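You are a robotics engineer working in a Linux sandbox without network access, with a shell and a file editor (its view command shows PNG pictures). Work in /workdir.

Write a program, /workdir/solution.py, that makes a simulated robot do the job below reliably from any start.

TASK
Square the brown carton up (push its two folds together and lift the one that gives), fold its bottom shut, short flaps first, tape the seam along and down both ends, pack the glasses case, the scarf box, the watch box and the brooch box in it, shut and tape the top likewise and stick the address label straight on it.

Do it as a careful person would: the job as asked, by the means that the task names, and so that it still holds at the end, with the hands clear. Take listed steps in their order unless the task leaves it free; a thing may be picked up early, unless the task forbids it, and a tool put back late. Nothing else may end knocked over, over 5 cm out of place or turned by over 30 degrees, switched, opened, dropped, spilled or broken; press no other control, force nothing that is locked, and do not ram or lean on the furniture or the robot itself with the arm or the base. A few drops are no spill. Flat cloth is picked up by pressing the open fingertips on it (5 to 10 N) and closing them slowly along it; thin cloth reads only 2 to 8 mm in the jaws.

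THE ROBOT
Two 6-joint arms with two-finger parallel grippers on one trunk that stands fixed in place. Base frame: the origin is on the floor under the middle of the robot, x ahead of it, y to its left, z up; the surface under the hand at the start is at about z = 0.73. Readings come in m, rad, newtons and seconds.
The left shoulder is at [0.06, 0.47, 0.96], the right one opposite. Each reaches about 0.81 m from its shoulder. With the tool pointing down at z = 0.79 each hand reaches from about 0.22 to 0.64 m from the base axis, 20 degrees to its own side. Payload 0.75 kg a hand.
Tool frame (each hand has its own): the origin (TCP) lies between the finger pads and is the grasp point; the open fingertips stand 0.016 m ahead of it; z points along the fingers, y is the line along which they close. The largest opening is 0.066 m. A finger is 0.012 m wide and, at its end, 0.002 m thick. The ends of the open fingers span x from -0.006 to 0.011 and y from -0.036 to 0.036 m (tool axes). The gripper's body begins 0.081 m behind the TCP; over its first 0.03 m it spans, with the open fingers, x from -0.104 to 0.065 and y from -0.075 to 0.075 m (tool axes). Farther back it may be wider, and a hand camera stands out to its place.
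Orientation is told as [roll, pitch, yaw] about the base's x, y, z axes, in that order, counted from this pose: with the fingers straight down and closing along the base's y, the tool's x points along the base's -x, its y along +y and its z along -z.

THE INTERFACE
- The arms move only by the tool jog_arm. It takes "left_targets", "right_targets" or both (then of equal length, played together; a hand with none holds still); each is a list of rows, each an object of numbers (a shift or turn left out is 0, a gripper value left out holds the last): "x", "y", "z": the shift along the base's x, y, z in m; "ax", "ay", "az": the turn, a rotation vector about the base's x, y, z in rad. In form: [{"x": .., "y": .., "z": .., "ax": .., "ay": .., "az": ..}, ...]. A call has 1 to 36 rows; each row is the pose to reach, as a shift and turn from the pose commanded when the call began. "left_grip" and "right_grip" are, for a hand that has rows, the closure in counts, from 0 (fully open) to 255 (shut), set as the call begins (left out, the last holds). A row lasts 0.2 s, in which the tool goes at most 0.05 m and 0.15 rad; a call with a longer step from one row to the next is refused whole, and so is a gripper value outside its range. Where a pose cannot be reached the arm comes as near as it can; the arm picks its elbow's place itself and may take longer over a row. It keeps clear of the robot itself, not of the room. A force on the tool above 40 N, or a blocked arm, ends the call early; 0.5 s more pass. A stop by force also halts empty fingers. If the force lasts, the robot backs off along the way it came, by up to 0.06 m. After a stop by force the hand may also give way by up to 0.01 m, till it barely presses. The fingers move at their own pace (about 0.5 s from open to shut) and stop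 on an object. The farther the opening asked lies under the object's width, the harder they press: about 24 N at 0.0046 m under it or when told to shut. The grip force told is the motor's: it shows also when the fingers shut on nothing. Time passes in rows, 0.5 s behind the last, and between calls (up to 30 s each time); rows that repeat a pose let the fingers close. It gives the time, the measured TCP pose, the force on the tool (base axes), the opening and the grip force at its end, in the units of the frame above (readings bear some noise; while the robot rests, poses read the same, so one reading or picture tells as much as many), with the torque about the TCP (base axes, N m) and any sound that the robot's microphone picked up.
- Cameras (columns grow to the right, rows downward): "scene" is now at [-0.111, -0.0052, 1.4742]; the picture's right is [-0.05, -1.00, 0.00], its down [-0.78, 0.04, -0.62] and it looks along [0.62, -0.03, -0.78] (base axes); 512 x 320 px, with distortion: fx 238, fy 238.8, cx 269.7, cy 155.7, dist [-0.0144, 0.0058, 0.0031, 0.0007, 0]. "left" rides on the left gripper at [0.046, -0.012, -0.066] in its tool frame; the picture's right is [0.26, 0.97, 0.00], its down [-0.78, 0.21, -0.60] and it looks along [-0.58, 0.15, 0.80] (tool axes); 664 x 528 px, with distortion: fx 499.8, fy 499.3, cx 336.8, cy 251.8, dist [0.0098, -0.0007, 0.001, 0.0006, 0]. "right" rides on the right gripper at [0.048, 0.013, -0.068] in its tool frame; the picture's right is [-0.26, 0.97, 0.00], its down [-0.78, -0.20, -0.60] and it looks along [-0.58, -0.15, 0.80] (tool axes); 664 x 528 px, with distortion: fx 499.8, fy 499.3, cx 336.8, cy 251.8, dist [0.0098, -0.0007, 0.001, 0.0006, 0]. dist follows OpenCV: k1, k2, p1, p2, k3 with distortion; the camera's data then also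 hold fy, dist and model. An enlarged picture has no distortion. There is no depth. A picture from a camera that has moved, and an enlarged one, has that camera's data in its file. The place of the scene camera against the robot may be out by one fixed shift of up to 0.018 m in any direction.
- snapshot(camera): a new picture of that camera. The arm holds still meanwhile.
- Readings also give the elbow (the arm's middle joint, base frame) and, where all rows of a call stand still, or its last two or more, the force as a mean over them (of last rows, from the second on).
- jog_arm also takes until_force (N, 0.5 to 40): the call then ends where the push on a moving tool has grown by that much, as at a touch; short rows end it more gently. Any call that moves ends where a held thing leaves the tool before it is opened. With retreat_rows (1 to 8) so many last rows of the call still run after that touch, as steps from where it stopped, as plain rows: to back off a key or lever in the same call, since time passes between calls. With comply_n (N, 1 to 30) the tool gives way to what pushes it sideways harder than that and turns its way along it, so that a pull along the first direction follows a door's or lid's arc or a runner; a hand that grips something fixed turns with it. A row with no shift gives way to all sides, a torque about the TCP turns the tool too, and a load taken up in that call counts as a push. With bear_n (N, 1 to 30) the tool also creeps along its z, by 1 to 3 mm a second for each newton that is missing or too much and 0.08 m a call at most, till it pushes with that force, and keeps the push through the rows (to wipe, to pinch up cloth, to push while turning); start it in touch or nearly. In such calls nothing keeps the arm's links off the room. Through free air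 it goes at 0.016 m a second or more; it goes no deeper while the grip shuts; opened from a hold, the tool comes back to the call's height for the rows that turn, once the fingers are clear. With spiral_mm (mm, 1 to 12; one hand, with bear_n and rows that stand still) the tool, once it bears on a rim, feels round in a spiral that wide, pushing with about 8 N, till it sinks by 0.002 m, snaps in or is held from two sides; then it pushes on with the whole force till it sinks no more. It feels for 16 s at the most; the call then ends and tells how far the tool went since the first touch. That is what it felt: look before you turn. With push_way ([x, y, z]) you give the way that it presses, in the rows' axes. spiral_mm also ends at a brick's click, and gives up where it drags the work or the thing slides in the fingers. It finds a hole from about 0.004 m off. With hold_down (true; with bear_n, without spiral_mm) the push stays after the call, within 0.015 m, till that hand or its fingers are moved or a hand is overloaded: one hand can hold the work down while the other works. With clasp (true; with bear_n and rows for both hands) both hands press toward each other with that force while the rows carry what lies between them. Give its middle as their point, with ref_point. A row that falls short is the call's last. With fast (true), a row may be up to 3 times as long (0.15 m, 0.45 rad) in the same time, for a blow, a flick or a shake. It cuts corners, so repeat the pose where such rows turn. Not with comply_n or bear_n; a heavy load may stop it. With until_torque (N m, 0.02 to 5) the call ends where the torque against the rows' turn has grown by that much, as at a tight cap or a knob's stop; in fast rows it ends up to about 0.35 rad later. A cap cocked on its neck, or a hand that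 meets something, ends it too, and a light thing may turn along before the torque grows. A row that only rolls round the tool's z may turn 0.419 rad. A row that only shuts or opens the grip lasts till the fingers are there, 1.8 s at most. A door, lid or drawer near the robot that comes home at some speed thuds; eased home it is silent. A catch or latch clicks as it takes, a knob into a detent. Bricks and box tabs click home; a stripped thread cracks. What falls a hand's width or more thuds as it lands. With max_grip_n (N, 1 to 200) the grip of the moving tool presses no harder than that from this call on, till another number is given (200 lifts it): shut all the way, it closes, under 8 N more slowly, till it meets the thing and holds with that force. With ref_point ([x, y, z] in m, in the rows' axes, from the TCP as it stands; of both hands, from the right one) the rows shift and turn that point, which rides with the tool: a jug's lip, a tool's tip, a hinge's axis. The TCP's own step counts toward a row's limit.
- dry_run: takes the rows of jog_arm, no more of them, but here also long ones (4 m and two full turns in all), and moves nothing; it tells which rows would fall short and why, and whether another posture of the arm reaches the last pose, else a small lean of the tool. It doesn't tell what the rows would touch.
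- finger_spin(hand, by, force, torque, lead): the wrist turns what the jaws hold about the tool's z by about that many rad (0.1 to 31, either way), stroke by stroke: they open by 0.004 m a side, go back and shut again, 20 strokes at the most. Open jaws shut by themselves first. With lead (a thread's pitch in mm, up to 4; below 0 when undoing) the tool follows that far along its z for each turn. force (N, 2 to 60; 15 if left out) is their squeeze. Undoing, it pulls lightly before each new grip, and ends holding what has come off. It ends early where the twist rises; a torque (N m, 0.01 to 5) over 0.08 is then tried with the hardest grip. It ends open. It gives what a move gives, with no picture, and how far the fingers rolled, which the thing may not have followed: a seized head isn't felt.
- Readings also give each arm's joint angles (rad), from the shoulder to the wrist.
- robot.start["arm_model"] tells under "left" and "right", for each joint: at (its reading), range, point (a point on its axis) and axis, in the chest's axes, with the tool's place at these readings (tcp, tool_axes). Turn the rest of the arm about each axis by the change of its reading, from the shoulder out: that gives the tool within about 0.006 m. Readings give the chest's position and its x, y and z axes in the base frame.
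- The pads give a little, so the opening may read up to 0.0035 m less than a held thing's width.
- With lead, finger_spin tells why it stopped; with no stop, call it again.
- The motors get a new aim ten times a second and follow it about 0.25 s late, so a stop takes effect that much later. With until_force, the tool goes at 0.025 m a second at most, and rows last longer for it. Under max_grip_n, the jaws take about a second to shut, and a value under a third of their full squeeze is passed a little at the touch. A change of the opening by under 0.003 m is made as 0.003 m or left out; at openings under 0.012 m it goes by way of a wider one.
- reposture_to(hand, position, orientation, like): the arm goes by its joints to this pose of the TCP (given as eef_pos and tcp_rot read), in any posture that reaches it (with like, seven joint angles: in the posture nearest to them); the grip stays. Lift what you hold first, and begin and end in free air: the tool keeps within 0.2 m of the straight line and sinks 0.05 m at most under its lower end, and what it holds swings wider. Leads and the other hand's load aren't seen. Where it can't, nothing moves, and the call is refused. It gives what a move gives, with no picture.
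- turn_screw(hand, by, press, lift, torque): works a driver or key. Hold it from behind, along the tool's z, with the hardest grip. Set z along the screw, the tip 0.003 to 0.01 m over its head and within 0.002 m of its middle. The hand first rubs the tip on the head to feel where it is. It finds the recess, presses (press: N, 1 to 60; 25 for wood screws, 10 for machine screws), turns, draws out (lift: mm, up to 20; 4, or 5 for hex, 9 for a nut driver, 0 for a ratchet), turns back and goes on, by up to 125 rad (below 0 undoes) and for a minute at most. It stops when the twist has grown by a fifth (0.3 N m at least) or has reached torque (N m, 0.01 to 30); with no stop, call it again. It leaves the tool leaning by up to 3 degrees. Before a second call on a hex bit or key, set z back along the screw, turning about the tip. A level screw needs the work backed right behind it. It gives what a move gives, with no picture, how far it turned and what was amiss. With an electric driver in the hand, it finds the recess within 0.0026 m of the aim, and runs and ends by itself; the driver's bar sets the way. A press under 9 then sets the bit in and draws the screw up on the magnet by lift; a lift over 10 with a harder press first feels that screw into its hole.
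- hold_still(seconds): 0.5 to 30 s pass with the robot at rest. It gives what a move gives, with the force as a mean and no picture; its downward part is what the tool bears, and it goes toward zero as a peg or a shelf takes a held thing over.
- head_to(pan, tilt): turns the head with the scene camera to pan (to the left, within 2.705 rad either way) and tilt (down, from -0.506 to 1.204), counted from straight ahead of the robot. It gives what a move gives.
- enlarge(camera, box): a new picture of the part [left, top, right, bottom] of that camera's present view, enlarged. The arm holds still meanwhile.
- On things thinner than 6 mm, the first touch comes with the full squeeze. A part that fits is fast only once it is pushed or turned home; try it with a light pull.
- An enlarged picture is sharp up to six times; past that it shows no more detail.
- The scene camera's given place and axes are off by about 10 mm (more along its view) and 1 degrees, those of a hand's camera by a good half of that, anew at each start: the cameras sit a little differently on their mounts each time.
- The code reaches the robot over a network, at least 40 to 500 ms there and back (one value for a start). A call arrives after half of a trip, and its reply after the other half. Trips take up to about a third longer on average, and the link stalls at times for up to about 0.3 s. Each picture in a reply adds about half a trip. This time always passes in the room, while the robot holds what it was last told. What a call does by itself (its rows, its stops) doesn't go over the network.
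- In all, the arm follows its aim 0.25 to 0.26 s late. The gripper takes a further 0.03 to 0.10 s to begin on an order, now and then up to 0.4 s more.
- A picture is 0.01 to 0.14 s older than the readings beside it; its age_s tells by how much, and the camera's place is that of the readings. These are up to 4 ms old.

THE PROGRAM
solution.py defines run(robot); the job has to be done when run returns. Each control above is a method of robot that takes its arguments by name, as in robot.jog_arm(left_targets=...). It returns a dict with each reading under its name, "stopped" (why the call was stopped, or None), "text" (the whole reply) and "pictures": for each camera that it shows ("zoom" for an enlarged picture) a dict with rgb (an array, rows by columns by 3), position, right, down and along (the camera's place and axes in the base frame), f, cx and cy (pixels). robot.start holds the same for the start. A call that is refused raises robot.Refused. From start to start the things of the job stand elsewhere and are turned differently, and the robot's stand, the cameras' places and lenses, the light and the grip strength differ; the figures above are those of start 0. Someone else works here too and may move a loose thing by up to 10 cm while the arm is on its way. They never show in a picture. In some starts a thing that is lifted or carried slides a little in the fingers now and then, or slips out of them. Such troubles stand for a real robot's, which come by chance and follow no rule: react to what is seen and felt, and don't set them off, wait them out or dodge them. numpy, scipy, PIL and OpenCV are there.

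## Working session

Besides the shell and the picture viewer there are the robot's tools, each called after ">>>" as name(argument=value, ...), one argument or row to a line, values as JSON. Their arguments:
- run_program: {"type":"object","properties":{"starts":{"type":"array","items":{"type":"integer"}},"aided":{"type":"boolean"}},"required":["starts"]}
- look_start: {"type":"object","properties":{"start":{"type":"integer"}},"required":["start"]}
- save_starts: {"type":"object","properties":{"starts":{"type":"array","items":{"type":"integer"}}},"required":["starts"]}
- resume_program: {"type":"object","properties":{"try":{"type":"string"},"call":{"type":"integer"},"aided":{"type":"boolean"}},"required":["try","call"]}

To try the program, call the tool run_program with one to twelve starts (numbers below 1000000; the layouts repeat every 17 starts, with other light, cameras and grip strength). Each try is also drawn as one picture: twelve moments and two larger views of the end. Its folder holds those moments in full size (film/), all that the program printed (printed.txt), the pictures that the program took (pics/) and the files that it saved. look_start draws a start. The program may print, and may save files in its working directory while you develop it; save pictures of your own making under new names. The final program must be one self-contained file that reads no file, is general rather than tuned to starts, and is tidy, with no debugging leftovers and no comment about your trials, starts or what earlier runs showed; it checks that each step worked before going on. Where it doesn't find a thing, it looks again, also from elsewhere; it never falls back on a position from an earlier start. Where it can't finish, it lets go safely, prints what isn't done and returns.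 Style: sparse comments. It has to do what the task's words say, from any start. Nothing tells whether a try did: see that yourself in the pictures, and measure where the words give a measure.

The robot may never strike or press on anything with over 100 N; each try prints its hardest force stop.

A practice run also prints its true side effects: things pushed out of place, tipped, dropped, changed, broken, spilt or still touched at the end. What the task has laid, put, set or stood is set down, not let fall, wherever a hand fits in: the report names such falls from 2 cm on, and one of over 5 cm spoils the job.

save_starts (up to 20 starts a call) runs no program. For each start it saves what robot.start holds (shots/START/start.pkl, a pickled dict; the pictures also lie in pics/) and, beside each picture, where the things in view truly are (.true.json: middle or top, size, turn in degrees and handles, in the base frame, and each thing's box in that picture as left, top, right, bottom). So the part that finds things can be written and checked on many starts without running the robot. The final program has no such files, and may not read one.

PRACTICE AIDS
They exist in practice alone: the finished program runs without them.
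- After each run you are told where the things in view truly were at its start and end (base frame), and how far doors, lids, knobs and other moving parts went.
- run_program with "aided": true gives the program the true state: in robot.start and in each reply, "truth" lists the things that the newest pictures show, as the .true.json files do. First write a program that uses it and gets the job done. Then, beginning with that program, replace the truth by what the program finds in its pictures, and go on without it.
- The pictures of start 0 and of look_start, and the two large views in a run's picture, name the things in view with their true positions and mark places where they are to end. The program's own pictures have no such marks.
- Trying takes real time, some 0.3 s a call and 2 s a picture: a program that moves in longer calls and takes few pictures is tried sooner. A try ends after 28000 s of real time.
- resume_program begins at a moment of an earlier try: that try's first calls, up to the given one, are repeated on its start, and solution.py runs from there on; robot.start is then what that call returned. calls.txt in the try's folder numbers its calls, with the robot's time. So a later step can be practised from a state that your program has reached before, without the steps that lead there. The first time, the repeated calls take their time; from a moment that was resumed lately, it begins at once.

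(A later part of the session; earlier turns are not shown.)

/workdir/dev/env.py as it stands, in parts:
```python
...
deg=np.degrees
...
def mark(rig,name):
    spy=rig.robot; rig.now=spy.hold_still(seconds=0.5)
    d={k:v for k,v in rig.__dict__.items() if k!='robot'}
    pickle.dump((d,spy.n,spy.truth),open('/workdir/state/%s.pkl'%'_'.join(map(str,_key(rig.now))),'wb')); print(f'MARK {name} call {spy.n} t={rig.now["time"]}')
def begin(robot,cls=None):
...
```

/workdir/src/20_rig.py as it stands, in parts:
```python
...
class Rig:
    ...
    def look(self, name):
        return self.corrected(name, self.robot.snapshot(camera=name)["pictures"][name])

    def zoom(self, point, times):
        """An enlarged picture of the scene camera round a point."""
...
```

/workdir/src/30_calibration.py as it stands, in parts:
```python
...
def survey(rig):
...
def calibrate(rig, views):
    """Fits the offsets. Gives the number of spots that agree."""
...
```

View /workdir/v/a.png

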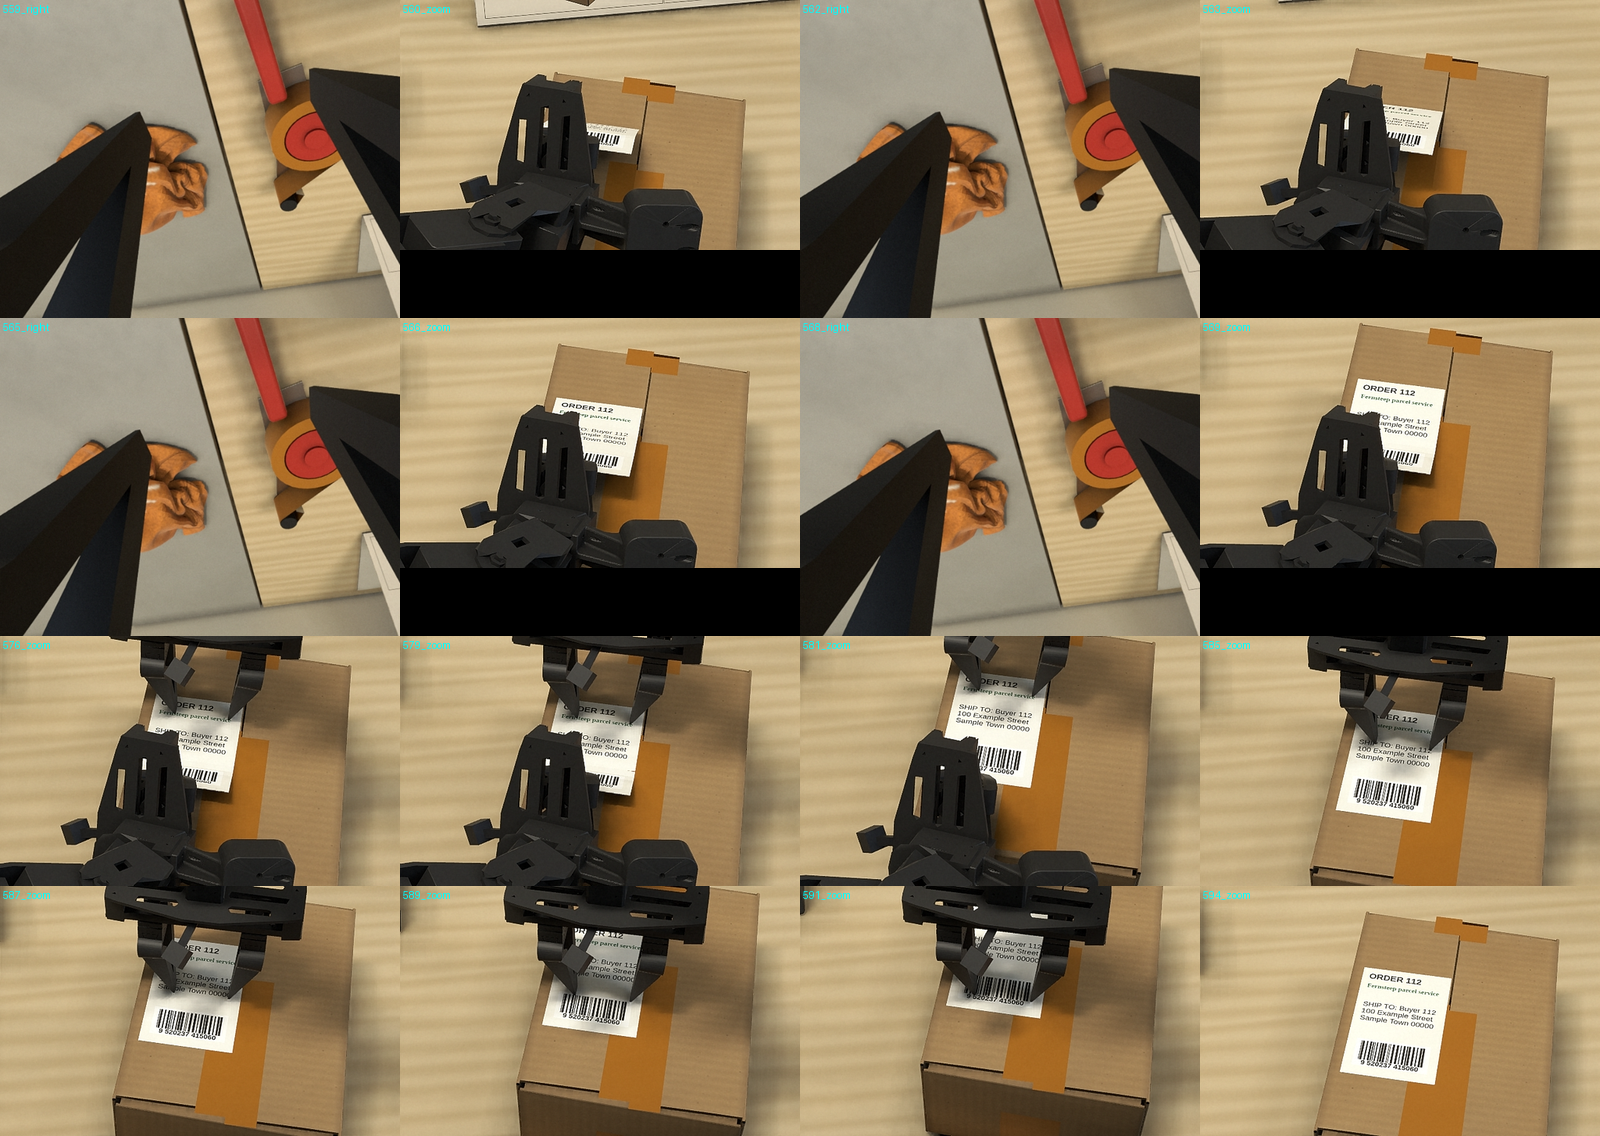

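```bash
cd /workdir
mkdir -p data && cat > dev/step.py <<'E'
from env import *
def run(robot):
    rig=begin(robot); rig.verbose=0
    t=time.time()
    views=survey(rig); t1=time.time()
    n=calibrate(rig,views); print('tracks',n,'t',round(time.time()-t1),{h:deg(rig.offset[h]).round(1) for h in HANDS},rig.askew['scene'])
    z={k:rig.zoom(vec(*p),m) for k,(p,m) in dict(carton=((.43,-.2,.74),2.5),items=((.42,.15,.74),3.3),gun=((.45,-.55,.76),4),label=((.6,.12,.8),5)).items()}
    z['all']=rig.look('scene')
    mark(rig,'surveyed')
    d={k:v for k,v in rig.__dict__.items() if k!='robot'}
    k=[k for k in range(17) if np.allclose(pickle.load(open(f'/workdir/shots/{k}/start.pkl','rb'))['left_eef_pos'],robot.start['left_eef_pos'],atol=.002)]
    pickle.dump(dict(rig=d,views=views,zooms=z,truth=rig.robot.truth),open(f'/workdir/data/{k[0] if k else time.time()}.pkl','wb'))
E
```

```text
(no output)
```

>>> run_program(
  starts=[0,2,3,7],
  aided=true,
)

```text
start 0: the program ran to its end; ended at 84 s after 43 calls; force stops 0; side effects: none; picture: runs/066_start0/film.png
truly, at the start (base frame, m): brown carton middle [0.343, -0.168, 0.732], turned -78.0 degrees; glasses case middle [0.329, 0.08, 0.748], turned -64.0 degrees; brown carton inside top [0.299, -0.177, 0.818], turned -78.0 degrees; scarf box middle [0.525, -0.018, 0.745], turned -105.0 degrees; watch box middle [0.261, 0.271, 0.75], turned 139.0 degrees; brooch box middle [0.442, 0.182, 0.744], turned 65.0 degrees; address label middle [0.556, 0.183, 0.805], turned -104.0 degrees; brown carton back top flap middle [0.47, -0.315, 0.742], turned to 0.0 degrees (shut 90.0, open 0.0); brown carton back wall middle [0.378, -0.334, 0.742], turned to 178.0 degrees (shut 90.0, open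 0.0); brown carton front top flap middle [0.435, -0.148, 0.732], turned to 0.0 degrees (shut 90.0, open 0.0); brown carton left top flap middle [0.424, -0.115, 0.739], turned to 0.0 degrees (shut 90.0, open 0.0); brown carton left wall middle [0.336, -0.134, 0.739], turned to 2.0 degrees (shut 90.0, open 0.0); brown carton back bottom flap middle [0.286, -0.353, 0.742], turned to 0.0 degrees (shut 90.0, open 0.0); red tape gun middle [0.486, -0.506, 0.759], turned 17.0 degrees; brown carton front bottom flap middle [0.251, -0.187, 0.732], turned to 0.0 degrees (shut 90.0, open 0.0); brown carton left bottom flap middle [0.248, -0.152, 0.739], turned to 0.0 degrees (shut 90.0, open 0.0)
truly, at the end (base frame, m): brown carton middle [0.343, -0.168, 0.732], turned -78.0 degrees; glasses case middle [0.329, 0.08, 0.748], turned -64.0 degrees; brown carton inside top [0.299, -0.177, 0.818], turned -78.0 degrees; scarf box middle [0.525, -0.018, 0.745], turned -105.0 degrees; watch box middle [0.261, 0.271, 0.75], turned 139.0 degrees; brooch box middle [0.442, 0.182, 0.744], turned 65.0 degrees; address label middle [0.556, 0.183, 0.805], turned -104.0 degrees; battery pack middle [0.292, 0.49, 0.753], turned -86.0 degrees; side rail middle [0.467, 0.512, 0.747], turned -90.0 degrees; side rail middle [0.467, 0.462, 0.747], turned -90.0 degrees; light bar middle [0.467, 0.411, 0.752], turned 0.0 degrees; purple turntable middle [0.282, 0.655, 0.739], turned -90.0 degrees; bar rest middle [0.467, 0.4, 0.736], turned -90.0 degrees; light bar middle [0.467, 0.359, 0.752], turned 0.0 degrees; orange t-shirt middle [0.49, -0.809, 0.76], its own corners (two of the hem, then the upper outer ends) [[0.504, -0.843, 0.737], [0.507, -0.816, 0.731], [0.575, -0.751, 0.731], [0.389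, -0.837, 0.731]], the middle of its top edge [0.472, -0.765, 0.732], 21% lying open; red tape gun middle [0.486, -0.506, 0.759], turned 17.0 degrees
truly, parts that move: brown carton back top flap turns from 90 (shut) to 0 (open) degrees: 0 at the start, 0 to 0 on the way, 0 at the end; brown carton back wall turns from 90 (shut) to 0 (open) degrees: 178 at the start, 178 to 178 on the way, 178 at the end; brown carton front top flap turns from 90 (shut) to 0 (open) degrees: 0 at the start, 0 to 0 on the way, 0 at the end; brown carton left top flap turns from 90 (shut) to 0 (open) degrees: 0 at the start, 0 to 0 on the way, 0 at the end; brown carton left wall turns from 90 (shut) to 0 (open) degrees: 2 at the start, 2 to 2 on the way, 2 at the end; brown carton back bottom flap turns from 90 (shut) to 0 (open) degrees: 0 at the start, 0 to 0 on the way, 0 at the end; brown carton front bottom flap turns from 90 (shut) to 0 (open) degrees: 0 at the start, 0 to 0 on the way, 0 at the end; brown carton left bottom flap turns from 90 (shut) to 0 (open) degrees: 0 at the start, 0 to 0 on the way, 0 at the end
tracks 688 t 15 {'left': array([ 0.2, -0.2, -0. ,  1.5, -2.7, -0.9]), 'right': array([-0.7, -0.1, -0.2, -0.1,  0.3, -0.2])} [-0.009 -0.001  0.01  -0.024 -0.002 -0.038]
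MARK surveyed call 43 t=84.2

start 2: the program ran to its end; ended at 90 s after 43 calls; force stops 0; side effects: none; picture: runs/066_start2/film.png
truly, at the start (base frame, m): brown carton middle [0.438, -0.085, 0.732], turned -83.0 degrees; glasses case middle [0.472, 0.186, 0.748], turned -87.0 degrees; brown carton inside top [0.393, -0.09, 0.818], turned -83.0 degrees; scarf box middle [0.594, 0.141, 0.745], turned 84.0 degrees; watch box middle [0.358, 0.124, 0.75], turned -149.0 degrees; brooch box middle [0.435, 0.317, 0.744], turned -166.0 degrees; address label middle [0.686, 0.183, 0.805], turned -101.0 degrees; brown carton left bottom flap middle [0.344, -0.061, 0.739], turned to 0.0 degrees (shut 90.0, open 0.0); brown carton front bottom flap middle [0.344, -0.096, 0.732], turned to 0.0 degrees (shut 90.0, open 0.0); brown carton left wall middle [0.434, -0.05, 0.739], turned to 2.0 degrees (shut 90.0, open 0.0); brown carton back bottom flap middle [0.365, -0.265, 0.742], turned to 0.0 degrees (shut 90.0, open 0.0); brown carton left top flap middle [0.523, -0.039, 0.739], turned to 0.0 degrees (shut 90.0, open 0.0); brown carton back wall middle [0.458, -0.254, 0.742], turned to 178.0 degrees (shut 90.0, open 0.0); brown carton front top flap middle [0.531, -0.074, 0.732], turned to 0.0 degrees (shut 90.0, open 0.0); phone bridge middle [0.567, 0.345, 0.747], turned -90.0 degrees
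truly, at the end (base frame, m): brown carton middle [0.438, -0.085, 0.732], turned -83.0 degrees; glasses case middle [0.472, 0.186, 0.748], turned -87.0 degrees; brown carton inside top [0.393, -0.09, 0.818], turned -83.0 degrees; scarf box middle [0.594, 0.141, 0.745], turned 84.0 degrees; watch box middle [0.358, 0.124, 0.75], turned -149.0 degrees; brooch box middle [0.435, 0.317, 0.744], turned -166.0 degrees; address label middle [0.686, 0.183, 0.805], turned -101.0 degrees; battery pack middle [0.392, 0.54, 0.753], turned -86.0 degrees; purple turntable middle [0.382, 0.705, 0.739], turned -90.0 degrees; side rail middle [0.567, 0.512, 0.747], turned -90.0 degrees; light bar middle [0.567, 0.461, 0.752], turned 0.0 degrees; side rail middle [0.567, 0.562, 0.747], turned -90.0 degrees; light bar middle [0.567, 0.409, 0.752], turned 0.0 degrees; bar rest middle [0.567, 0.45, 0.736], turned -90.0 degrees; phone bridge middle [0.567, 0.345, 0.747], turned -90.0 degrees; orange t-shirt middle [0.59, -0.759, 0.76], its own corners (two of the hem, then the upper outer ends) [[0.604, -0.793, 0.737], [0.607, -0.766, 0.731], [0.675, -0.701, 0.731], [0.489, -0.787, 0.731]], the middle of its top edge [0.572, -0.715, 0.732], 21% lying open
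truly, parts that move: brown carton left bottom flap turns from 90 (shut) to 0 (open) degrees: 0 at the start, 0 to 0 on the way, 0 at the end; brown carton front bottom flap turns from 90 (shut) to 0 (open) degrees: 0 at the start, 0 to 0 on the way, 0 at the end; brown carton left wall turns from 90 (shut) to 0 (open) degrees: 2 at the start, 2 to 2 on the way, 2 at the end; brown carton back bottom flap turns from 90 (shut) to 0 (open) degrees: 0 at the start, 0 to 0 on the way, 0 at the end; brown carton left top flap turns from 90 (shut) to 0 (open) degrees: 0 at the start, 0 to 0 on the way, 0 at the end; brown carton back wall turns from 90 (shut) to 0 (open) degrees: 178 at the start, 178 to 178 on the way, 178 at the end; brown carton front top flap turns from 90 (shut) to 0 (open) degrees: 0 at the start, 0 to 0 on the way, 0 at the end; brown carton back top flap turns from 90 (shut) to 0 (open) degrees: 0 at the start, 0 to 0 on the way, 0 at the end
tracks 752 t 10 {'left': array([-0.9,  0.3,  0.4,  1.4, -3.7, -2.3]), 'right': array([-1.3,  0.6, -1. ,  4.4, -2.3,  1. ])} [ 0.029  0.001 -0.001 -0.001 -0.001  0.011]
MARK surveyed call 43 t=89.4

start 3: the program ran to its end; ended at 90 s after 43 calls; force stops 0; side effects: none; picture: runs/066_start3/film.png
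truly, at the start (base frame, m): brown carton middle [0.487, -0.145, 0.732], turned -90.0 degrees; glasses case middle [0.453, 0.105, 0.748], turned -89.0 degrees; brown carton inside top [0.442, -0.145, 0.818], turned -90.0 degrees; scarf box middle [0.537, 0.105, 0.745], turned -92.0 degrees; watch box middle [0.367, 0.055, 0.75], turned -88.0 degrees; brooch box middle [0.39, 0.233, 0.744], turned 113.0 degrees; address label middle [0.65, 0.115, 0.805], turned -90.0 degrees; brown carton front bottom flap middle [0.393, -0.145, 0.732], turned to 0.0 degrees (shut 90.0, open 0.0); brown carton back bottom flap middle [0.393, -0.315, 0.742], turned to 0.0 degrees (shut 90.0, open 0.0); brown carton left bottom flap middle [0.397, -0.11, 0.739], turned to 0.0 degrees (shut 90.0, open 0.0); brown carton back wall middle [0.487, -0.315, 0.742], turned to 178.0 degrees (shut 90.0, open 0.0); brown carton left wall middle [0.487, -0.11, 0.739], turned to 2.0 degrees (shut 90.0, open 0.0); phone bridge middle [0.567, 0.295, 0.747], turned -90.0 degrees; light bar middle [0.567, 0.359, 0.752], turned 0.0 degrees; brown carton front top flap middle [0.581, -0.145, 0.732], turned to 0.0 degrees (shut 90.0, open 0.0); brown carton left top flap middle [0.577, -0.11, 0.739], turned to 0.0 degrees (shut 90.0, open 0.0)
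truly, at the end (base frame, m): brown carton middle [0.487, -0.145, 0.732], turned -90.0 degrees; glasses case middle [0.453, 0.105, 0.748], turned -89.0 degrees; brown carton inside top [0.442, -0.145, 0.818], turned -90.0 degrees; scarf box middle [0.537, 0.105, 0.745], turned -92.0 degrees; watch box middle [0.367, 0.055, 0.75], turned -88.0 degrees; brooch box middle [0.39, 0.233, 0.744], turned 113.0 degrees; address label middle [0.65, 0.115, 0.805], turned -90.0 degrees; battery pack middle [0.392, 0.49, 0.753], turned -86.0 degrees; purple turntable middle [0.382, 0.655, 0.739], turned -90.0 degrees; red tape gun middle [0.501, -0.566, 0.759], turned 10.0 degrees; side rail middle [0.567, 0.512, 0.747], turned -90.0 degrees; side rail middle [0.567, 0.462, 0.747], turned -90.0 degrees; light bar middle [0.567, 0.411, 0.752], turned 0.0 degrees; bar rest middle [0.567, 0.4, 0.736], turned -90.0 degrees; light bar middle [0.567, 0.359, 0.752], turned 0.0 degrees; brown carton right bottom flap middle [0.397, -0.35, 0.735], turned to -0.0 degrees (shut 90.0, open 0.0)
truly, parts that move: brown carton front bottom flap turns from 90 (shut) to 0 (open) degrees: 0 at the start, 0 to 0 on the way, 0 at the end; brown carton back bottom flap turns from 90 (shut) to 0 (open) degrees: 0 at the start, 0 to 0 on the way, 0 at the end; brown carton left bottom flap turns from 90 (shut) to 0 (open) degrees: 0 at the start, 0 to 0 on the way, 0 at the end; brown carton back wall turns from 90 (shut) to 0 (open) degrees: 178 at the start, 178 to 178 on the way, 178 at the end; brown carton left wall turns from 90 (shut) to 0 (open) degrees: 2 at the start, 2 to 2 on the way, 2 at the end; brown carton front top flap turns from 90 (shut) to 0 (open) degrees: 0 at the start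, 0 to 0 on the way, 0 at the end; brown carton left top flap turns from 90 (shut) to 0 (open) degrees: 0 at the start, 0 to 0 on the way, 0 at the end; brown carton right bottom flap turns from 90 (shut) to 0 (open) degrees: -0 at the start, -0 to -0 on the way, -0 at the end
tracks 787 t 15 {'left': array([ 0.7,  0.1,  0. , -1.7,  1.2,  0.3]), 'right': array([-1.4, -0.5,  0.7,  3.6,  1.1, -2.8])} [-0.019  0.001  0.002 -0.002  0.004 -0.009]
MARK surveyed call 43 t=90.3

start 7: the program ran to its end; ended at 81 s after 43 calls; force stops 0; side effects: none; picture: runs/066_start7/film.png
truly, at the start (base frame, m): glasses case middle [0.357, 0.092, 0.748], turned -89.0 degrees; brown carton inside top [0.258, -0.192, 0.818], turned -76.0 degrees; scarf box middle [0.433, 0.111, 0.745], turned -85.0 degrees; watch box middle [0.274, 0.158, 0.75], turned 4.0 degrees; brooch box middle [0.34, 0.301, 0.744], turned -82.0 degrees; address label middle [0.531, 0.078, 0.805], turned -76.0 degrees; brown carton left top flap middle [0.38, -0.126, 0.739], turned to 0.0 degrees (shut 90.0, open 0.0); brown carton front top flap middle [0.392, -0.159, 0.732], turned to 0.0 degrees (shut 90.0, open 0.0); brown carton left wall middle [0.293, -0.148, 0.739], turned to 2.0 degrees (shut 90.0, open 0.0); label feeder middle [0.556, 0.084, 0.767], turned -76.0 degrees; phone bridge middle [0.467, 0.295, 0.747], turned -90.0 degrees; brown carton back top flap middle [0.433, -0.324, 0.742], turned to 0.0 degrees (shut 90.0, open 0.0); brown carton left bottom flap middle [0.205, -0.169, 0.739], turned to 0.0 degrees (shut 90.0, open 0.0); brown carton back wall middle [0.342, -0.347, 0.742], turned to 178.0 degrees (shut 90.0, open 0.0); brown carton front bottom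 flap middle [0.21, -0.204, 0.732], turned to 0.0 degrees (shut 90.0, open 0.0); light bar middle [0.467, 0.359, 0.752], turned 0.0 degrees
truly, at the end (base frame, m): brown carton middle [0.301, -0.182, 0.732], turned -76.0 degrees; glasses case middle [0.357, 0.092, 0.748], turned -89.0 degrees; brown carton inside top [0.258, -0.192, 0.818], turned -76.0 degrees; scarf box middle [0.433, 0.111, 0.745], turned -85.0 degrees; watch box middle [0.274, 0.158, 0.75], turned 4.0 degrees; brooch box middle [0.34, 0.301, 0.744], turned -82.0 degrees; address label middle [0.531, 0.078, 0.805], turned -76.0 degrees; battery pack middle [0.292, 0.49, 0.753], turned -86.0 degrees; side rail middle [0.467, 0.512, 0.747], turned -90.0 degrees; side rail middle [0.467, 0.462, 0.747], turned -90.0 degrees; light bar middle [0.467, 0.411, 0.752], turned 0.0 degrees; purple turntable middle [0.282, 0.655, 0.739], turned -90.0 degrees; red tape gun middle [0.418, -0.519, 0.759], turned 20.0 degrees; bar rest middle [0.467, 0.4, 0.736], turned -90.0 degrees; light bar middle [0.467, 0.359, 0.752], turned 0.0 degrees; orange t-shirt middle [0.49, -0.809, 0.76], its own corners (two of the hem, then the upper outer ends) [[0.503, -0.843, 0.737], [0.507, -0.816, 0.731], [0.575, -0.751, 0.731], [0.389, -0.837, 0.731]], the middle of its top edge [0.472, -0.765, 0.732], 21% lying open
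truly, parts that move: brown carton left top flap turns from 90 (shut) to 0 (open) degrees: 0 at the start, 0 to 0 on the way, 0 at the end; brown carton front top flap turns from 90 (shut) to 0 (open) degrees: 0 at the start, 0 to 0 on the way, 0 at the end; brown carton left wall turns from 90 (shut) to 0 (open) degrees: 2 at the start, 2 to 2 on the way, 2 at the end; brown carton back top flap turns from 90 (shut) to 0 (open) degrees: 0 at the start, 0 to 0 on the way, 0 at the end; brown carton left bottom flap turns from 90 (shut) to 0 (open) degrees: 0 at the start, 0 to 0 on the way, 0 at the end; brown carton back wall turns from 90 (shut) to 0 (open) degrees: 178 at the start, 178 to 178 on the way, 178 at the end; brown carton front bottom flap turns from 90 (shut) to 0 (open) degrees: 0 at the start, 0 to 0 on the way, 0 at the end; brown carton back bottom flap turns from 90 (shut) to 0 (open) degrees: 0 at the start, 0 to 0 on the way, 0 at the end
tracks 640 t 15 {'left': array([-0.6, -0.1, -0.1,  1.8, -0.7, -1.1]), 'right': array([ 0.7,  0.3, -0.4, -1.8, -0.9,  2.4])} [ 0.004 -0.018 -0.    -0.009 -0.009  0.005]
MARK surveyed call 43 t=80.8
```

```bash
ls /workdir/data
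```

```text
0.pkl
2.pkl
3.pkl
7.pkl
```

>>> run_program(
  starts=[1,4,5,6,8,9,10,11,12,13,14,15],
  aided=true,
)

```text
start 1: the program ran to its end; ended at 95 s after 43 calls; force stops 0; side effects: none; picture: runs/067_start1/film.png
truly, at the start (base frame, m): brown carton middle [0.437, -0.145, 0.732], turned -90.0 degrees; glasses case middle [0.403, 0.105, 0.748], turned -89.0 degrees; brown carton inside top [0.392, -0.145, 0.818], turned -90.0 degrees; scarf box middle [0.487, 0.105, 0.745], turned -92.0 degrees; watch box middle [0.303, 0.233, 0.75], turned -132.0 degrees; brooch box middle [0.282, 0.145, 0.744], turned -100.0 degrees; address label middle [0.6, 0.115, 0.805], turned -90.0 degrees; brown carton back bottom flap middle [0.343, -0.315, 0.742], turned to 0.0 degrees (shut 90.0, open 0.0); brown carton back wall middle [0.437, -0.315, 0.742], turned to 178.0 degrees (shut 90.0, open 0.0); brown carton front bottom flap middle [0.343, -0.145, 0.732], turned to 0.0 degrees (shut 90.0, open 0.0); brown carton left bottom flap middle [0.347, -0.11, 0.739], turned to 0.0 degrees (shut 90.0, open 0.0); brown carton left wall middle [0.437, -0.11, 0.739], turned to 2.0 degrees (shut 90.0, open 0.0); brown carton back top flap middle [0.531, -0.315, 0.742], turned to 0.0 degrees (shut 90.0, open 0.0); brown carton front top flap middle [0.531, -0.145, 0.732], turned to 0.0 degrees (shut 90.0, open 0.0); brown carton left top flap middle [0.527, -0.11, 0.739], turned to 0.0 degrees (shut 90.0, open 0.0); red tape gun middle [0.451, -0.566, 0.759], turned 10.0 degrees
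truly, at the end (base frame, m): brown carton middle [0.437, -0.145, 0.732], turned -90.0 degrees; glasses case middle [0.403, 0.105, 0.748], turned -89.0 degrees; brown carton inside top [0.392, -0.145, 0.818], turned -90.0 degrees; scarf box middle [0.487, 0.105, 0.745], turned -92.0 degrees; watch box middle [0.303, 0.233, 0.75], turned -132.0 degrees; brooch box middle [0.282, 0.145, 0.744], turned -100.0 degrees; address label middle [0.6, 0.115, 0.805], turned -90.0 degrees; battery pack middle [0.342, 0.49, 0.753], turned -86.0 degrees; purple turntable middle [0.332, 0.655, 0.739], turned -90.0 degrees; red tape gun middle [0.451, -0.566, 0.759], turned 10.0 degrees; side rail middle [0.517, 0.512, 0.747], turned -90.0 degrees; side rail middle [0.517, 0.462, 0.747], turned -90.0 degrees; light bar middle [0.517, 0.411, 0.752], turned 0.0 degrees; bar rest middle [0.517, 0.4, 0.736], turned -90.0 degrees; light bar middle [0.517, 0.359, 0.752], turned 0.0 degrees; orange t-shirt middle [0.54, -0.809, 0.76], its own corners (two of the hem, then the upper outer ends) [[0.554, -0.843, 0.737], [0.557, -0.816, 0.731], [0.625, -0.751, 0.731], [0.439, -0.837, 0.731]], the middle of its top edge [0.522, -0.765, 0.732], 21% lying open
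truly, parts that move: brown carton back bottom flap turns from 90 (shut) to 0 (open) degrees: 0 at the start, 0 to 0 on the way, 0 at the end; brown carton back wall turns from 90 (shut) to 0 (open) degrees: 178 at the start, 178 to 178 on the way, 178 at the end; brown carton front bottom flap turns from 90 (shut) to 0 (open) degrees: 0 at the start, 0 to 0 on the way, 0 at the end; brown carton left bottom flap turns from 90 (shut) to 0 (open) degrees: 0 at the start, 0 to 0 on the way, 0 at the end; brown carton left wall turns from 90 (shut) to 0 (open) degrees: 2 at the start, 2 to 2 on the way, 2 at the end; brown carton back top flap turns from 90 (shut) to 0 (open) degrees: 0 at the start, 0 to 0 on the way, 0 at the end; brown carton front top flap turns from 90 (shut) to 0 (open) degrees: 0 at the start, 0 to 0 on the way, 0 at the end; brown carton left top flap turns from 90 (shut) to 0 (open) degrees: 0 at the start, 0 to 0 on the way, 0 at the end
tracks 756 t 24 {'left': array([ 0.9,  0.2,  0.1, -2.2, -0.1, -5.7]), 'right': array([-1.5, -0.4,  0.7,  4.6, -0.5, -3.3])} [ 0.005 -0.006 -0.002 -0.017  0.012 -0.009]
MARK surveyed call 43 t=94.9

start 4: the program ran to its end; ended at 80 s after 43 calls; force stops 0; side effects: none; picture: runs/067_start4/film.png
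truly, at the start (base frame, m): brown carton middle [0.379, -0.094, 0.732], turned -95.0 degrees; glasses case middle [0.4, 0.134, 0.748], turned -91.0 degrees; brown carton inside top [0.335, -0.09, 0.818], turned -95.0 degrees; scarf box middle [0.497, 0.223, 0.745], turned 97.0 degrees; watch box middle [0.313, 0.092, 0.75], turned -47.0 degrees; brooch box middle [0.367, 0.29, 0.744], turned 105.0 degrees; address label middle [0.609, 0.095, 0.805], turned -60.0 degrees; brown carton front bottom flap middle [0.286, -0.085, 0.732], turned to 0.0 degrees (shut 90.0, open 0.0); brown carton left bottom flap middle [0.293, -0.051, 0.739], turned to 0.0 degrees (shut 90.0, open 0.0); brown carton left wall middle [0.382, -0.059, 0.739], turned to 2.0 degrees (shut 90.0, open 0.0); brown carton back bottom flap middle [0.269, -0.255, 0.742], turned to 0.0 degrees (shut 90.0, open 0.0); brown carton back wall middle [0.363, -0.264, 0.742], turned to 178.0 degrees (shut 90.0, open 0.0); phone bridge middle [0.517, 0.345, 0.747], turned -90.0 degrees; brown carton front top flap middle [0.472, -0.103, 0.732], turned to 0.0 degrees (shut 90.0, open 0.0); brown carton left top flap middle [0.472, -0.068, 0.739], turned to 0.0 degrees (shut 90.0, open 0.0); brown carton back top flap middle [0.456, -0.272, 0.742], turned to 0.0 degrees (shut 90.0, open 0.0)
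truly, at the end (base frame, m): brown carton middle [0.379, -0.094, 0.732], turned -95.0 degrees; glasses case middle [0.4, 0.134, 0.748], turned -91.0 degrees; brown carton inside top [0.335, -0.09, 0.818], turned -95.0 degrees; scarf box middle [0.497, 0.223, 0.745], turned 97.0 degrees; watch box middle [0.313, 0.092, 0.75], turned -47.0 degrees; brooch box middle [0.367, 0.29, 0.744], turned 105.0 degrees; address label middle [0.609, 0.095, 0.805], turned -60.0 degrees; battery pack middle [0.342, 0.54, 0.753], turned -86.0 degrees; side rail middle [0.517, 0.512, 0.747], turned -90.0 degrees; light bar middle [0.517, 0.461, 0.752], turned 0.0 degrees; side rail middle [0.517, 0.562, 0.747], turned -90.0 degrees; purple turntable middle [0.332, 0.705, 0.739], turned -90.0 degrees; light bar middle [0.517, 0.409, 0.752], turned 0.0 degrees; bar rest middle [0.517, 0.45, 0.736], turned -90.0 degrees; phone bridge middle [0.517, 0.345, 0.747], turned -90.0 degrees; orange t-shirt middle [0.54, -0.759, 0.76], its own corners (two of the hem, then the upper outer ends) [[0.553, -0.793, 0.737], [0.557, -0.766, 0.731], [0.625, -0.701, 0.731], [0.439, -0.787, 0.731]], the middle of its top edge [0.522, -0.715, 0.732], 21% lying open
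truly, parts that move: brown carton front bottom flap turns from 90 (shut) to 0 (open) degrees: 0 at the start, 0 to 0 on the way, 0 at the end; brown carton left bottom flap turns from 90 (shut) to 0 (open) degrees: 0 at the start, 0 to 0 on the way, 0 at the end; brown carton left wall turns from 90 (shut) to 0 (open) degrees: 2 at the start, 2 to 2 on the way, 2 at the end; brown carton back bottom flap turns from 90 (shut) to 0 (open) degrees: 0 at the start, 0 to 0 on the way, 0 at the end; brown carton back wall turns from 90 (shut) to 0 (open) degrees: 178 at the start, 178 to 178 on the way, 178 at the end; brown carton front top flap turns from 90 (shut) to 0 (open) degrees: 0 at the start, 0 to 0 on the way, 0 at the end; brown carton left top flap turns from 90 (shut) to 0 (open) degrees: 0 at the start, 0 to 0 on the way, 0 at the end; brown carton back top flap turns from 90 (shut) to 0 (open) degrees: 0 at the start, 0 to 0 on the way, 0 at the end
tracks 836 t 31 {'left': array([-0.1,  0.3, -0.1,  0.3, -0.2, -2.3]), 'right': array([ 0.2,  0.6, -0.4, -0.8,  1.1,  2.9])} [ 0.004  0.016  0.016 -0.     0.001 -0.011]
MARK surveyed call 43 t=80.0

start 5: the program ran to its end; ended at 79 s after 43 calls; force stops 0; side effects: none; picture: runs/067_start5/film.png
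truly, at the start (base frame, m): brown carton middle [0.487, -0.145, 0.732], turned -90.0 degrees; glasses case middle [0.453, 0.105, 0.748], turned -89.0 degrees; brown carton inside top [0.442, -0.145, 0.818], turned -90.0 degrees; scarf box middle [0.537, 0.105, 0.745], turned -92.0 degrees; watch box middle [0.367, 0.055, 0.75], turned -88.0 degrees; brooch box middle [0.369, 0.221, 0.744], turned -39.0 degrees; address label middle [0.65, 0.115, 0.805], turned -90.0 degrees; brown carton front bottom flap middle [0.393, -0.145, 0.732], turned to 0.0 degrees (shut 90.0, open 0.0); brown carton left bottom flap middle [0.397, -0.11, 0.739], turned to 0.0 degrees (shut 90.0, open 0.0); brown carton left wall middle [0.487, -0.11, 0.739], turned to 2.0 degrees (shut 90.0, open 0.0); brown carton back bottom flap middle [0.393, -0.315, 0.742], turned to 0.0 degrees (shut 90.0, open 0.0); brown carton back wall middle [0.487, -0.315, 0.742], turned to 178.0 degrees (shut 90.0, open 0.0); brown carton left top flap middle [0.577, -0.11, 0.739], turned to 0.0 degrees (shut 90.0, open 0.0); brown carton front top flap middle [0.581, -0.145, 0.732], turned to 0.0 degrees (shut 90.0, open 0.0); brown carton back top flap middle [0.581, -0.315, 0.742], turned to 0.0 degrees (shut 90.0, open 0.0); phone bridge middle [0.567, 0.295, 0.747], turned -90.0 degrees
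truly, at the end (base frame, m): brown carton middle [0.487, -0.145, 0.732], turned -90.0 degrees; glasses case middle [0.453, 0.105, 0.748], turned -89.0 degrees; brown carton inside top [0.442, -0.145, 0.818], turned -90.0 degrees; scarf box middle [0.537, 0.105, 0.745], turned -92.0 degrees; watch box middle [0.367, 0.055, 0.75], turned -88.0 degrees; brooch box middle [0.369, 0.221, 0.744], turned -39.0 degrees; address label middle [0.65, 0.115, 0.805], turned -90.0 degrees; battery pack middle [0.392, 0.49, 0.753], turned -86.0 degrees; purple turntable middle [0.382, 0.655, 0.739], turned -90.0 degrees; red tape gun middle [0.501, -0.566, 0.759], turned 10.0 degrees; side rail middle [0.567, 0.512, 0.747], turned -90.0 degrees; side rail middle [0.567, 0.462, 0.747], turned -90.0 degrees; light bar middle [0.567, 0.411, 0.752], turned 0.0 degrees; bar rest middle [0.567, 0.4, 0.736], turned -90.0 degrees; light bar middle [0.567, 0.359, 0.752], turned 0.0 degrees; brown carton right bottom flap middle [0.397, -0.35, 0.735], turned to -0.0 degrees (shut 90.0, open 0.0)
truly, parts that move: brown carton front bottom flap turns from 90 (shut) to 0 (open) degrees: 0 at the start, 0 to 0 on the way, 0 at the end; brown carton left bottom flap turns from 90 (shut) to 0 (open) degrees: 0 at the start, 0 to 0 on the way, 0 at the end; brown carton left wall turns from 90 (shut) to 0 (open) degrees: 2 at the start, 2 to 2 on the way, 2 at the end; brown carton back bottom flap turns from 90 (shut) to 0 (open) degrees: 0 at the start, 0 to 0 on the way, 0 at the end; brown carton back wall turns from 90 (shut) to 0 (open) degrees: 178 at the start, 178 to 178 on the way, 178 at the end; brown carton left top flap turns from 90 (shut) to 0 (open) degrees: 0 at the start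, 0 to 0 on the way, 0 at the end; brown carton front top flap turns from 90 (shut) to 0 (open) degrees: 0 at the start, 0 to 0 on the way, 0 at the end; brown carton back top flap turns from 90 (shut) to 0 (open) degrees: 0 at the start, 0 to 0 on the way, 0 at the end
tracks 746 t 32 {'left': array([-0. , -0.2, -0.2, -1.1,  1.4,  0.1]), 'right': array([ 0.6, -0.5,  0.1, -0.4, -0.9, -1.8])} [-0.005 -0.015  0.003  0.016 -0.001  0.003]
MARK surveyed call 43 t=79.2

start 6: the program ran to its end; ended at 96 s after 43 calls; force stops 0; side effects: none; picture: runs/067_start6/film.png
truly, at the start (base frame, m): brown carton middle [0.487, -0.145, 0.732], turned -90.0 degrees; glasses case middle [0.453, 0.105, 0.748], turned -89.0 degrees; brown carton inside top [0.442, -0.145, 0.818], turned -90.0 degrees; scarf box middle [0.554, 0.086, 0.745], turned -89.0 degrees; watch box middle [0.367, 0.055, 0.75], turned -88.0 degrees; brooch box middle [0.336, 0.226, 0.744], turned 38.0 degrees; address label middle [0.65, 0.115, 0.805], turned -90.0 degrees; brown carton left bottom flap middle [0.397, -0.11, 0.739], turned to 0.0 degrees (shut 90.0, open 0.0); brown carton front bottom flap middle [0.393, -0.145, 0.732], turned to 0.0 degrees (shut 90.0, open 0.0); brown carton left wall middle [0.487, -0.11, 0.739], turned to 2.0 degrees (shut 90.0, open 0.0); brown carton back bottom flap middle [0.393, -0.315, 0.742], turned to 0.0 degrees (shut 90.0, open 0.0); brown carton back wall middle [0.487, -0.315, 0.742], turned to 178.0 degrees (shut 90.0, open 0.0); brown carton left top flap middle [0.577, -0.11, 0.739], turned to 0.0 degrees (shut 90.0, open 0.0); brown carton front top flap middle [0.581, -0.145, 0.732], turned to 0.0 degrees (shut 90.0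, open 0.0); phone bridge middle [0.567, 0.295, 0.747], turned -90.0 degrees; brown carton back top flap middle [0.581, -0.315, 0.742], turned to 0.0 degrees (shut 90.0, open 0.0)
truly, at the end (base frame, m): brown carton middle [0.487, -0.145, 0.732], turned -90.0 degrees; glasses case middle [0.453, 0.105, 0.748], turned -89.0 degrees; brown carton inside top [0.442, -0.145, 0.818], turned -90.0 degrees; scarf box middle [0.554, 0.086, 0.745], turned -89.0 degrees; watch box middle [0.367, 0.055, 0.75], turned -88.0 degrees; brooch box middle [0.336, 0.226, 0.744], turned 38.0 degrees; address label middle [0.65, 0.115, 0.805], turned -90.0 degrees; battery pack middle [0.392, 0.49, 0.753], turned -86.0 degrees; purple turntable middle [0.382, 0.655, 0.739], turned -90.0 degrees; red tape gun middle [0.501, -0.566, 0.759], turned 10.0 degrees; side rail middle [0.567, 0.512, 0.747], turned -90.0 degrees; side rail middle [0.567, 0.462, 0.747], turned -90.0 degrees; light bar middle [0.567, 0.411, 0.752], turned 0.0 degrees; bar rest middle [0.567, 0.4, 0.736], turned -90.0 degrees; light bar middle [0.567, 0.359, 0.752], turned 0.0 degrees; brown carton right bottom flap middle [0.397, -0.35, 0.735], turned to -0.0 degrees (shut 90.0, open 0.0)
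truly, parts that move: brown carton left bottom flap turns from 90 (shut) to 0 (open) degrees: 0 at the start, 0 to 0 on the way, 0 at the end; brown carton front bottom flap turns from 90 (shut) to 0 (open) degrees: 0 at the start, 0 to 0 on the way, 0 at the end; brown carton left wall turns from 90 (shut) to 0 (open) degrees: 2 at the start, 2 to 2 on the way, 2 at the end; brown carton back bottom flap turns from 90 (shut) to 0 (open) degrees: 0 at the start, 0 to 0 on the way, 0 at the end; brown carton back wall turns from 90 (shut) to 0 (open) degrees: 178 at the start, 178 to 178 on the way, 178 at the end; brown carton left top flap turns from 90 (shut) to 0 (open) degrees: 0 at the start, 0 to 0 on the way, 0 at the end; brown carton front top flap turns from 90 (shut) to 0 (open) degrees: 0 at the start, 0 to 0 on the way, 0 at the end; brown carton back top flap turns from 90 (shut) to 0 (open) degrees: 0 at the start, 0 to 0 on the way, 0 at the end
tracks 734 t 35 {'left': array([-1.8,  0.1,  0.5,  3.4, -1. ,  0.6]), 'right': array([-0.9,  0.5, -0.4,  3.5, -2. , -2.3])} [0.007 0.017 0.004 0.017 0.02  0.004]
MARK surveyed call 43 t=96.1

start 8: the program ran to its end; ended at 89 s after 43 calls; force stops 0; side effects: none; picture: runs/067_start8/film.png
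truly, at the start (base frame, m): brown carton middle [0.487, -0.145, 0.732], turned -90.0 degrees; glasses case middle [0.451, 0.083, 0.748], turned 80.0 degrees; brown carton inside top [0.442, -0.145, 0.818], turned -90.0 degrees; scarf box middle [0.565, 0.132, 0.745], turned 87.0 degrees; watch box middle [0.367, 0.055, 0.75], turned -88.0 degrees; brooch box middle [0.34, 0.246, 0.744], turned -116.0 degrees; address label middle [0.65, 0.115, 0.805], turned -90.0 degrees; brown carton back bottom flap middle [0.393, -0.315, 0.742], turned to 0.0 degrees (shut 90.0, open 0.0); brown carton front bottom flap middle [0.393, -0.145, 0.732], turned to 0.0 degrees (shut 90.0, open 0.0); brown carton back wall middle [0.487, -0.315, 0.742], turned to 178.0 degrees (shut 90.0, open 0.0); brown carton left bottom flap middle [0.397, -0.11, 0.739], turned to 0.0 degrees (shut 90.0, open 0.0); brown carton left wall middle [0.487, -0.11, 0.739], turned to 2.0 degrees (shut 90.0, open 0.0); brown carton back top flap middle [0.581, -0.315, 0.742], turned to 0.0 degrees (shut 90.0, open 0.0); brown carton front top flap middle [0.581, -0.145, 0.732], turned to 0.0 degrees (shut 90.0, open 0.0); brown carton left top flap middle [0.577, -0.11, 0.739], turned to 0.0 degrees (shut 90.0, open 0.0); phone bridge middle [0.567, 0.295, 0.747], turned -90.0 degrees
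truly, at the end (base frame, m): brown carton middle [0.487, -0.145, 0.732], turned -90.0 degrees; glasses case middle [0.451, 0.083, 0.748], turned 80.0 degrees; brown carton inside top [0.442, -0.145, 0.818], turned -90.0 degrees; scarf box middle [0.565, 0.132, 0.745], turned 87.0 degrees; watch box middle [0.367, 0.055, 0.75], turned -88.0 degrees; brooch box middle [0.34, 0.246, 0.744], turned -116.0 degrees; address label middle [0.65, 0.115, 0.805], turned -90.0 degrees; battery pack middle [0.392, 0.49, 0.753], turned -86.0 degrees; purple turntable middle [0.382, 0.655, 0.739], turned -90.0 degrees; red tape gun middle [0.501, -0.566, 0.759], turned 10.0 degrees; side rail middle [0.567, 0.512, 0.747], turned -90.0 degrees; side rail middle [0.567, 0.462, 0.747], turned -90.0 degrees; light bar middle [0.567, 0.411, 0.752], turned 0.0 degrees; bar rest middle [0.567, 0.4, 0.736], turned -90.0 degrees; light bar middle [0.567, 0.359, 0.752], turned 0.0 degrees; brown carton right bottom flap middle [0.397, -0.35, 0.735], turned to -0.0 degrees (shut 90.0, open 0.0)
truly, parts that move: brown carton back bottom flap turns from 90 (shut) to 0 (open) degrees: 0 at the start, 0 to 0 on the way, 0 at the end; brown carton front bottom flap turns from 90 (shut) to 0 (open) degrees: 0 at the start, 0 to 0 on the way, 0 at the end; brown carton back wall turns from 90 (shut) to 0 (open) degrees: 178 at the start, 178 to 178 on the way, 178 at the end; brown carton left bottom flap turns from 90 (shut) to 0 (open) degrees: 0 at the start, 0 to 0 on the way, 0 at the end; brown carton left wall turns from 90 (shut) to 0 (open) degrees: 2 at the start, 2 to 2 on the way, 2 at the end; brown carton back top flap turns from 90 (shut) to 0 (open) degrees: 0 at the start,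 0 to 0 on the way, 0 at the end; brown carton front top flap turns from 90 (shut) to 0 (open) degrees: 0 at the start, 0 to 0 on the way, 0 at the end; brown carton left top flap turns from 90 (shut) to 0 (open) degrees: 0 at the start, 0 to 0 on the way, 0 at the end
tracks 656 t 30 {'left': array([-0.3,  0.3,  0.1,  0.6,  0.3,  3.5]), 'right': array([-0.5,  0. ,  0.4,  1.5, -0.5, -0.8])} [ 0.005 -0.002 -0.004  0.005 -0.002  0.01 ]
MARK surveyed call 43 t=89.2

start 9: the program ran to its end; ended at 91 s after 43 calls; force stops 0; side effects: none; picture: runs/067_start9/film.png
truly, at the start (base frame, m): brown carton middle [0.421, -0.106, 0.732], turned -63.0 degrees; glasses case middle [0.422, 0.194, 0.748], turned -94.0 degrees; brown carton inside top [0.381, -0.126, 0.818], turned -63.0 degrees; scarf box middle [0.526, 0.178, 0.745], turned 94.0 degrees; watch box middle [0.317, 0.079, 0.75], turned 25.0 degrees; brooch box middle [0.319, 0.221, 0.744], turned -66.0 degrees; address label middle [0.616, 0.109, 0.805], turned -83.0 degrees; brown carton left bottom flap middle [0.325, -0.115, 0.739], turned to 0.0 degrees (shut 90.0, open 0.0); brown carton front bottom flap middle [0.338, -0.148, 0.732], turned to 0.0 degrees (shut 90.0, open 0.0); brown carton left wall middle [0.405, -0.074, 0.739], turned to 2.0 degrees (shut 90.0, open 0.0); brown carton back bottom flap middle [0.414, -0.3, 0.742], turned to 0.0 degrees (shut 90.0, open 0.0); brown carton back wall middle [0.498, -0.257, 0.742], turned to 178.0 degrees (shut 90.0, open 0.0); brown carton left top flap middle [0.486, -0.034, 0.739], turned to 0.0 degrees (shut 90.0, open 0.0); brown carton front top flap middle [0.505, -0.063, 0.732], turned to 0.0 degrees (shut 90.0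, open 0.0); brown carton back top flap middle [0.582, -0.215, 0.742], turned to 0.0 degrees (shut 90.0, open 0.0); phone bridge middle [0.517, 0.345, 0.747], turned -90.0 degrees
truly, at the end (base frame, m): brown carton middle [0.421, -0.106, 0.732], turned -63.0 degrees; glasses case middle [0.422, 0.194, 0.748], turned -94.0 degrees; brown carton inside top [0.381, -0.126, 0.818], turned -63.0 degrees; scarf box middle [0.526, 0.178, 0.745], turned 94.0 degrees; watch box middle [0.317, 0.079, 0.75], turned 25.0 degrees; brooch box middle [0.319, 0.221, 0.744], turned -66.0 degrees; address label middle [0.616, 0.109, 0.805], turned -83.0 degrees; battery pack middle [0.342, 0.54, 0.753], turned -86.0 degrees; side rail middle [0.517, 0.512, 0.747], turned -90.0 degrees; light bar middle [0.517, 0.461, 0.752], turned 0.0 degrees; side rail middle [0.517, 0.562, 0.747], turned -90.0 degrees; light bar middle [0.517, 0.409, 0.752], turned 0.0 degrees; bar rest middle [0.517, 0.45, 0.736], turned -90.0 degrees; purple turntable middle [0.332, 0.705, 0.739], turned -90.0 degrees; phone bridge middle [0.517, 0.345, 0.747], turned -90.0 degrees; orange t-shirt middle [0.54, -0.759, 0.76], its own corners (two of the hem, then the upper outer ends) [[0.553, -0.793, 0.737], [0.557, -0.766, 0.731], [0.625, -0.701, 0.731], [0.439, -0.787, 0.731]], the middle of its top edge [0.522, -0.715, 0.732], 21% lying open
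truly, parts that move: brown carton left bottom flap turns from 90 (shut) to 0 (open) degrees: 0 at the start, 0 to 0 on the way, 0 at the end; brown carton front bottom flap turns from 90 (shut) to 0 (open) degrees: 0 at the start, 0 to 0 on the way, 0 at the end; brown carton left wall turns from 90 (shut) to 0 (open) degrees: 2 at the start, 2 to 2 on the way, 2 at the end; brown carton back bottom flap turns from 90 (shut) to 0 (open) degrees: 0 at the start, 0 to 0 on the way, 0 at the end; brown carton back wall turns from 90 (shut) to 0 (open) degrees: 178 at the start, 178 to 178 on the way, 178 at the end; brown carton left top flap turns from 90 (shut) to 0 (open) degrees: 0 at the start, 0 to 0 on the way, 0 at the end; brown carton front top flap turns from 90 (shut) to 0 (open) degrees: 0 at the start, 0 to 0 on the way, 0 at the end; brown carton back top flap turns from 90 (shut) to 0 (open) degrees: 0 at the start, 0 to 0 on the way, 0 at the end
tracks 680 t 30 {'left': array([-1.2, -0.1, -0. ,  2.7,  2.4, -1.3]), 'right': array([-1.8,  0.3, -0.5,  4.6,  3.1, -1.4])} [ 0.007  0.011 -0.006  0.003  0.007 -0.001]
MARK surveyed call 43 t=91.3

start 10: the program ran to its end; ended at 98 s after 43 calls; force stops 0; side effects: none; picture: runs/067_start10/film.png
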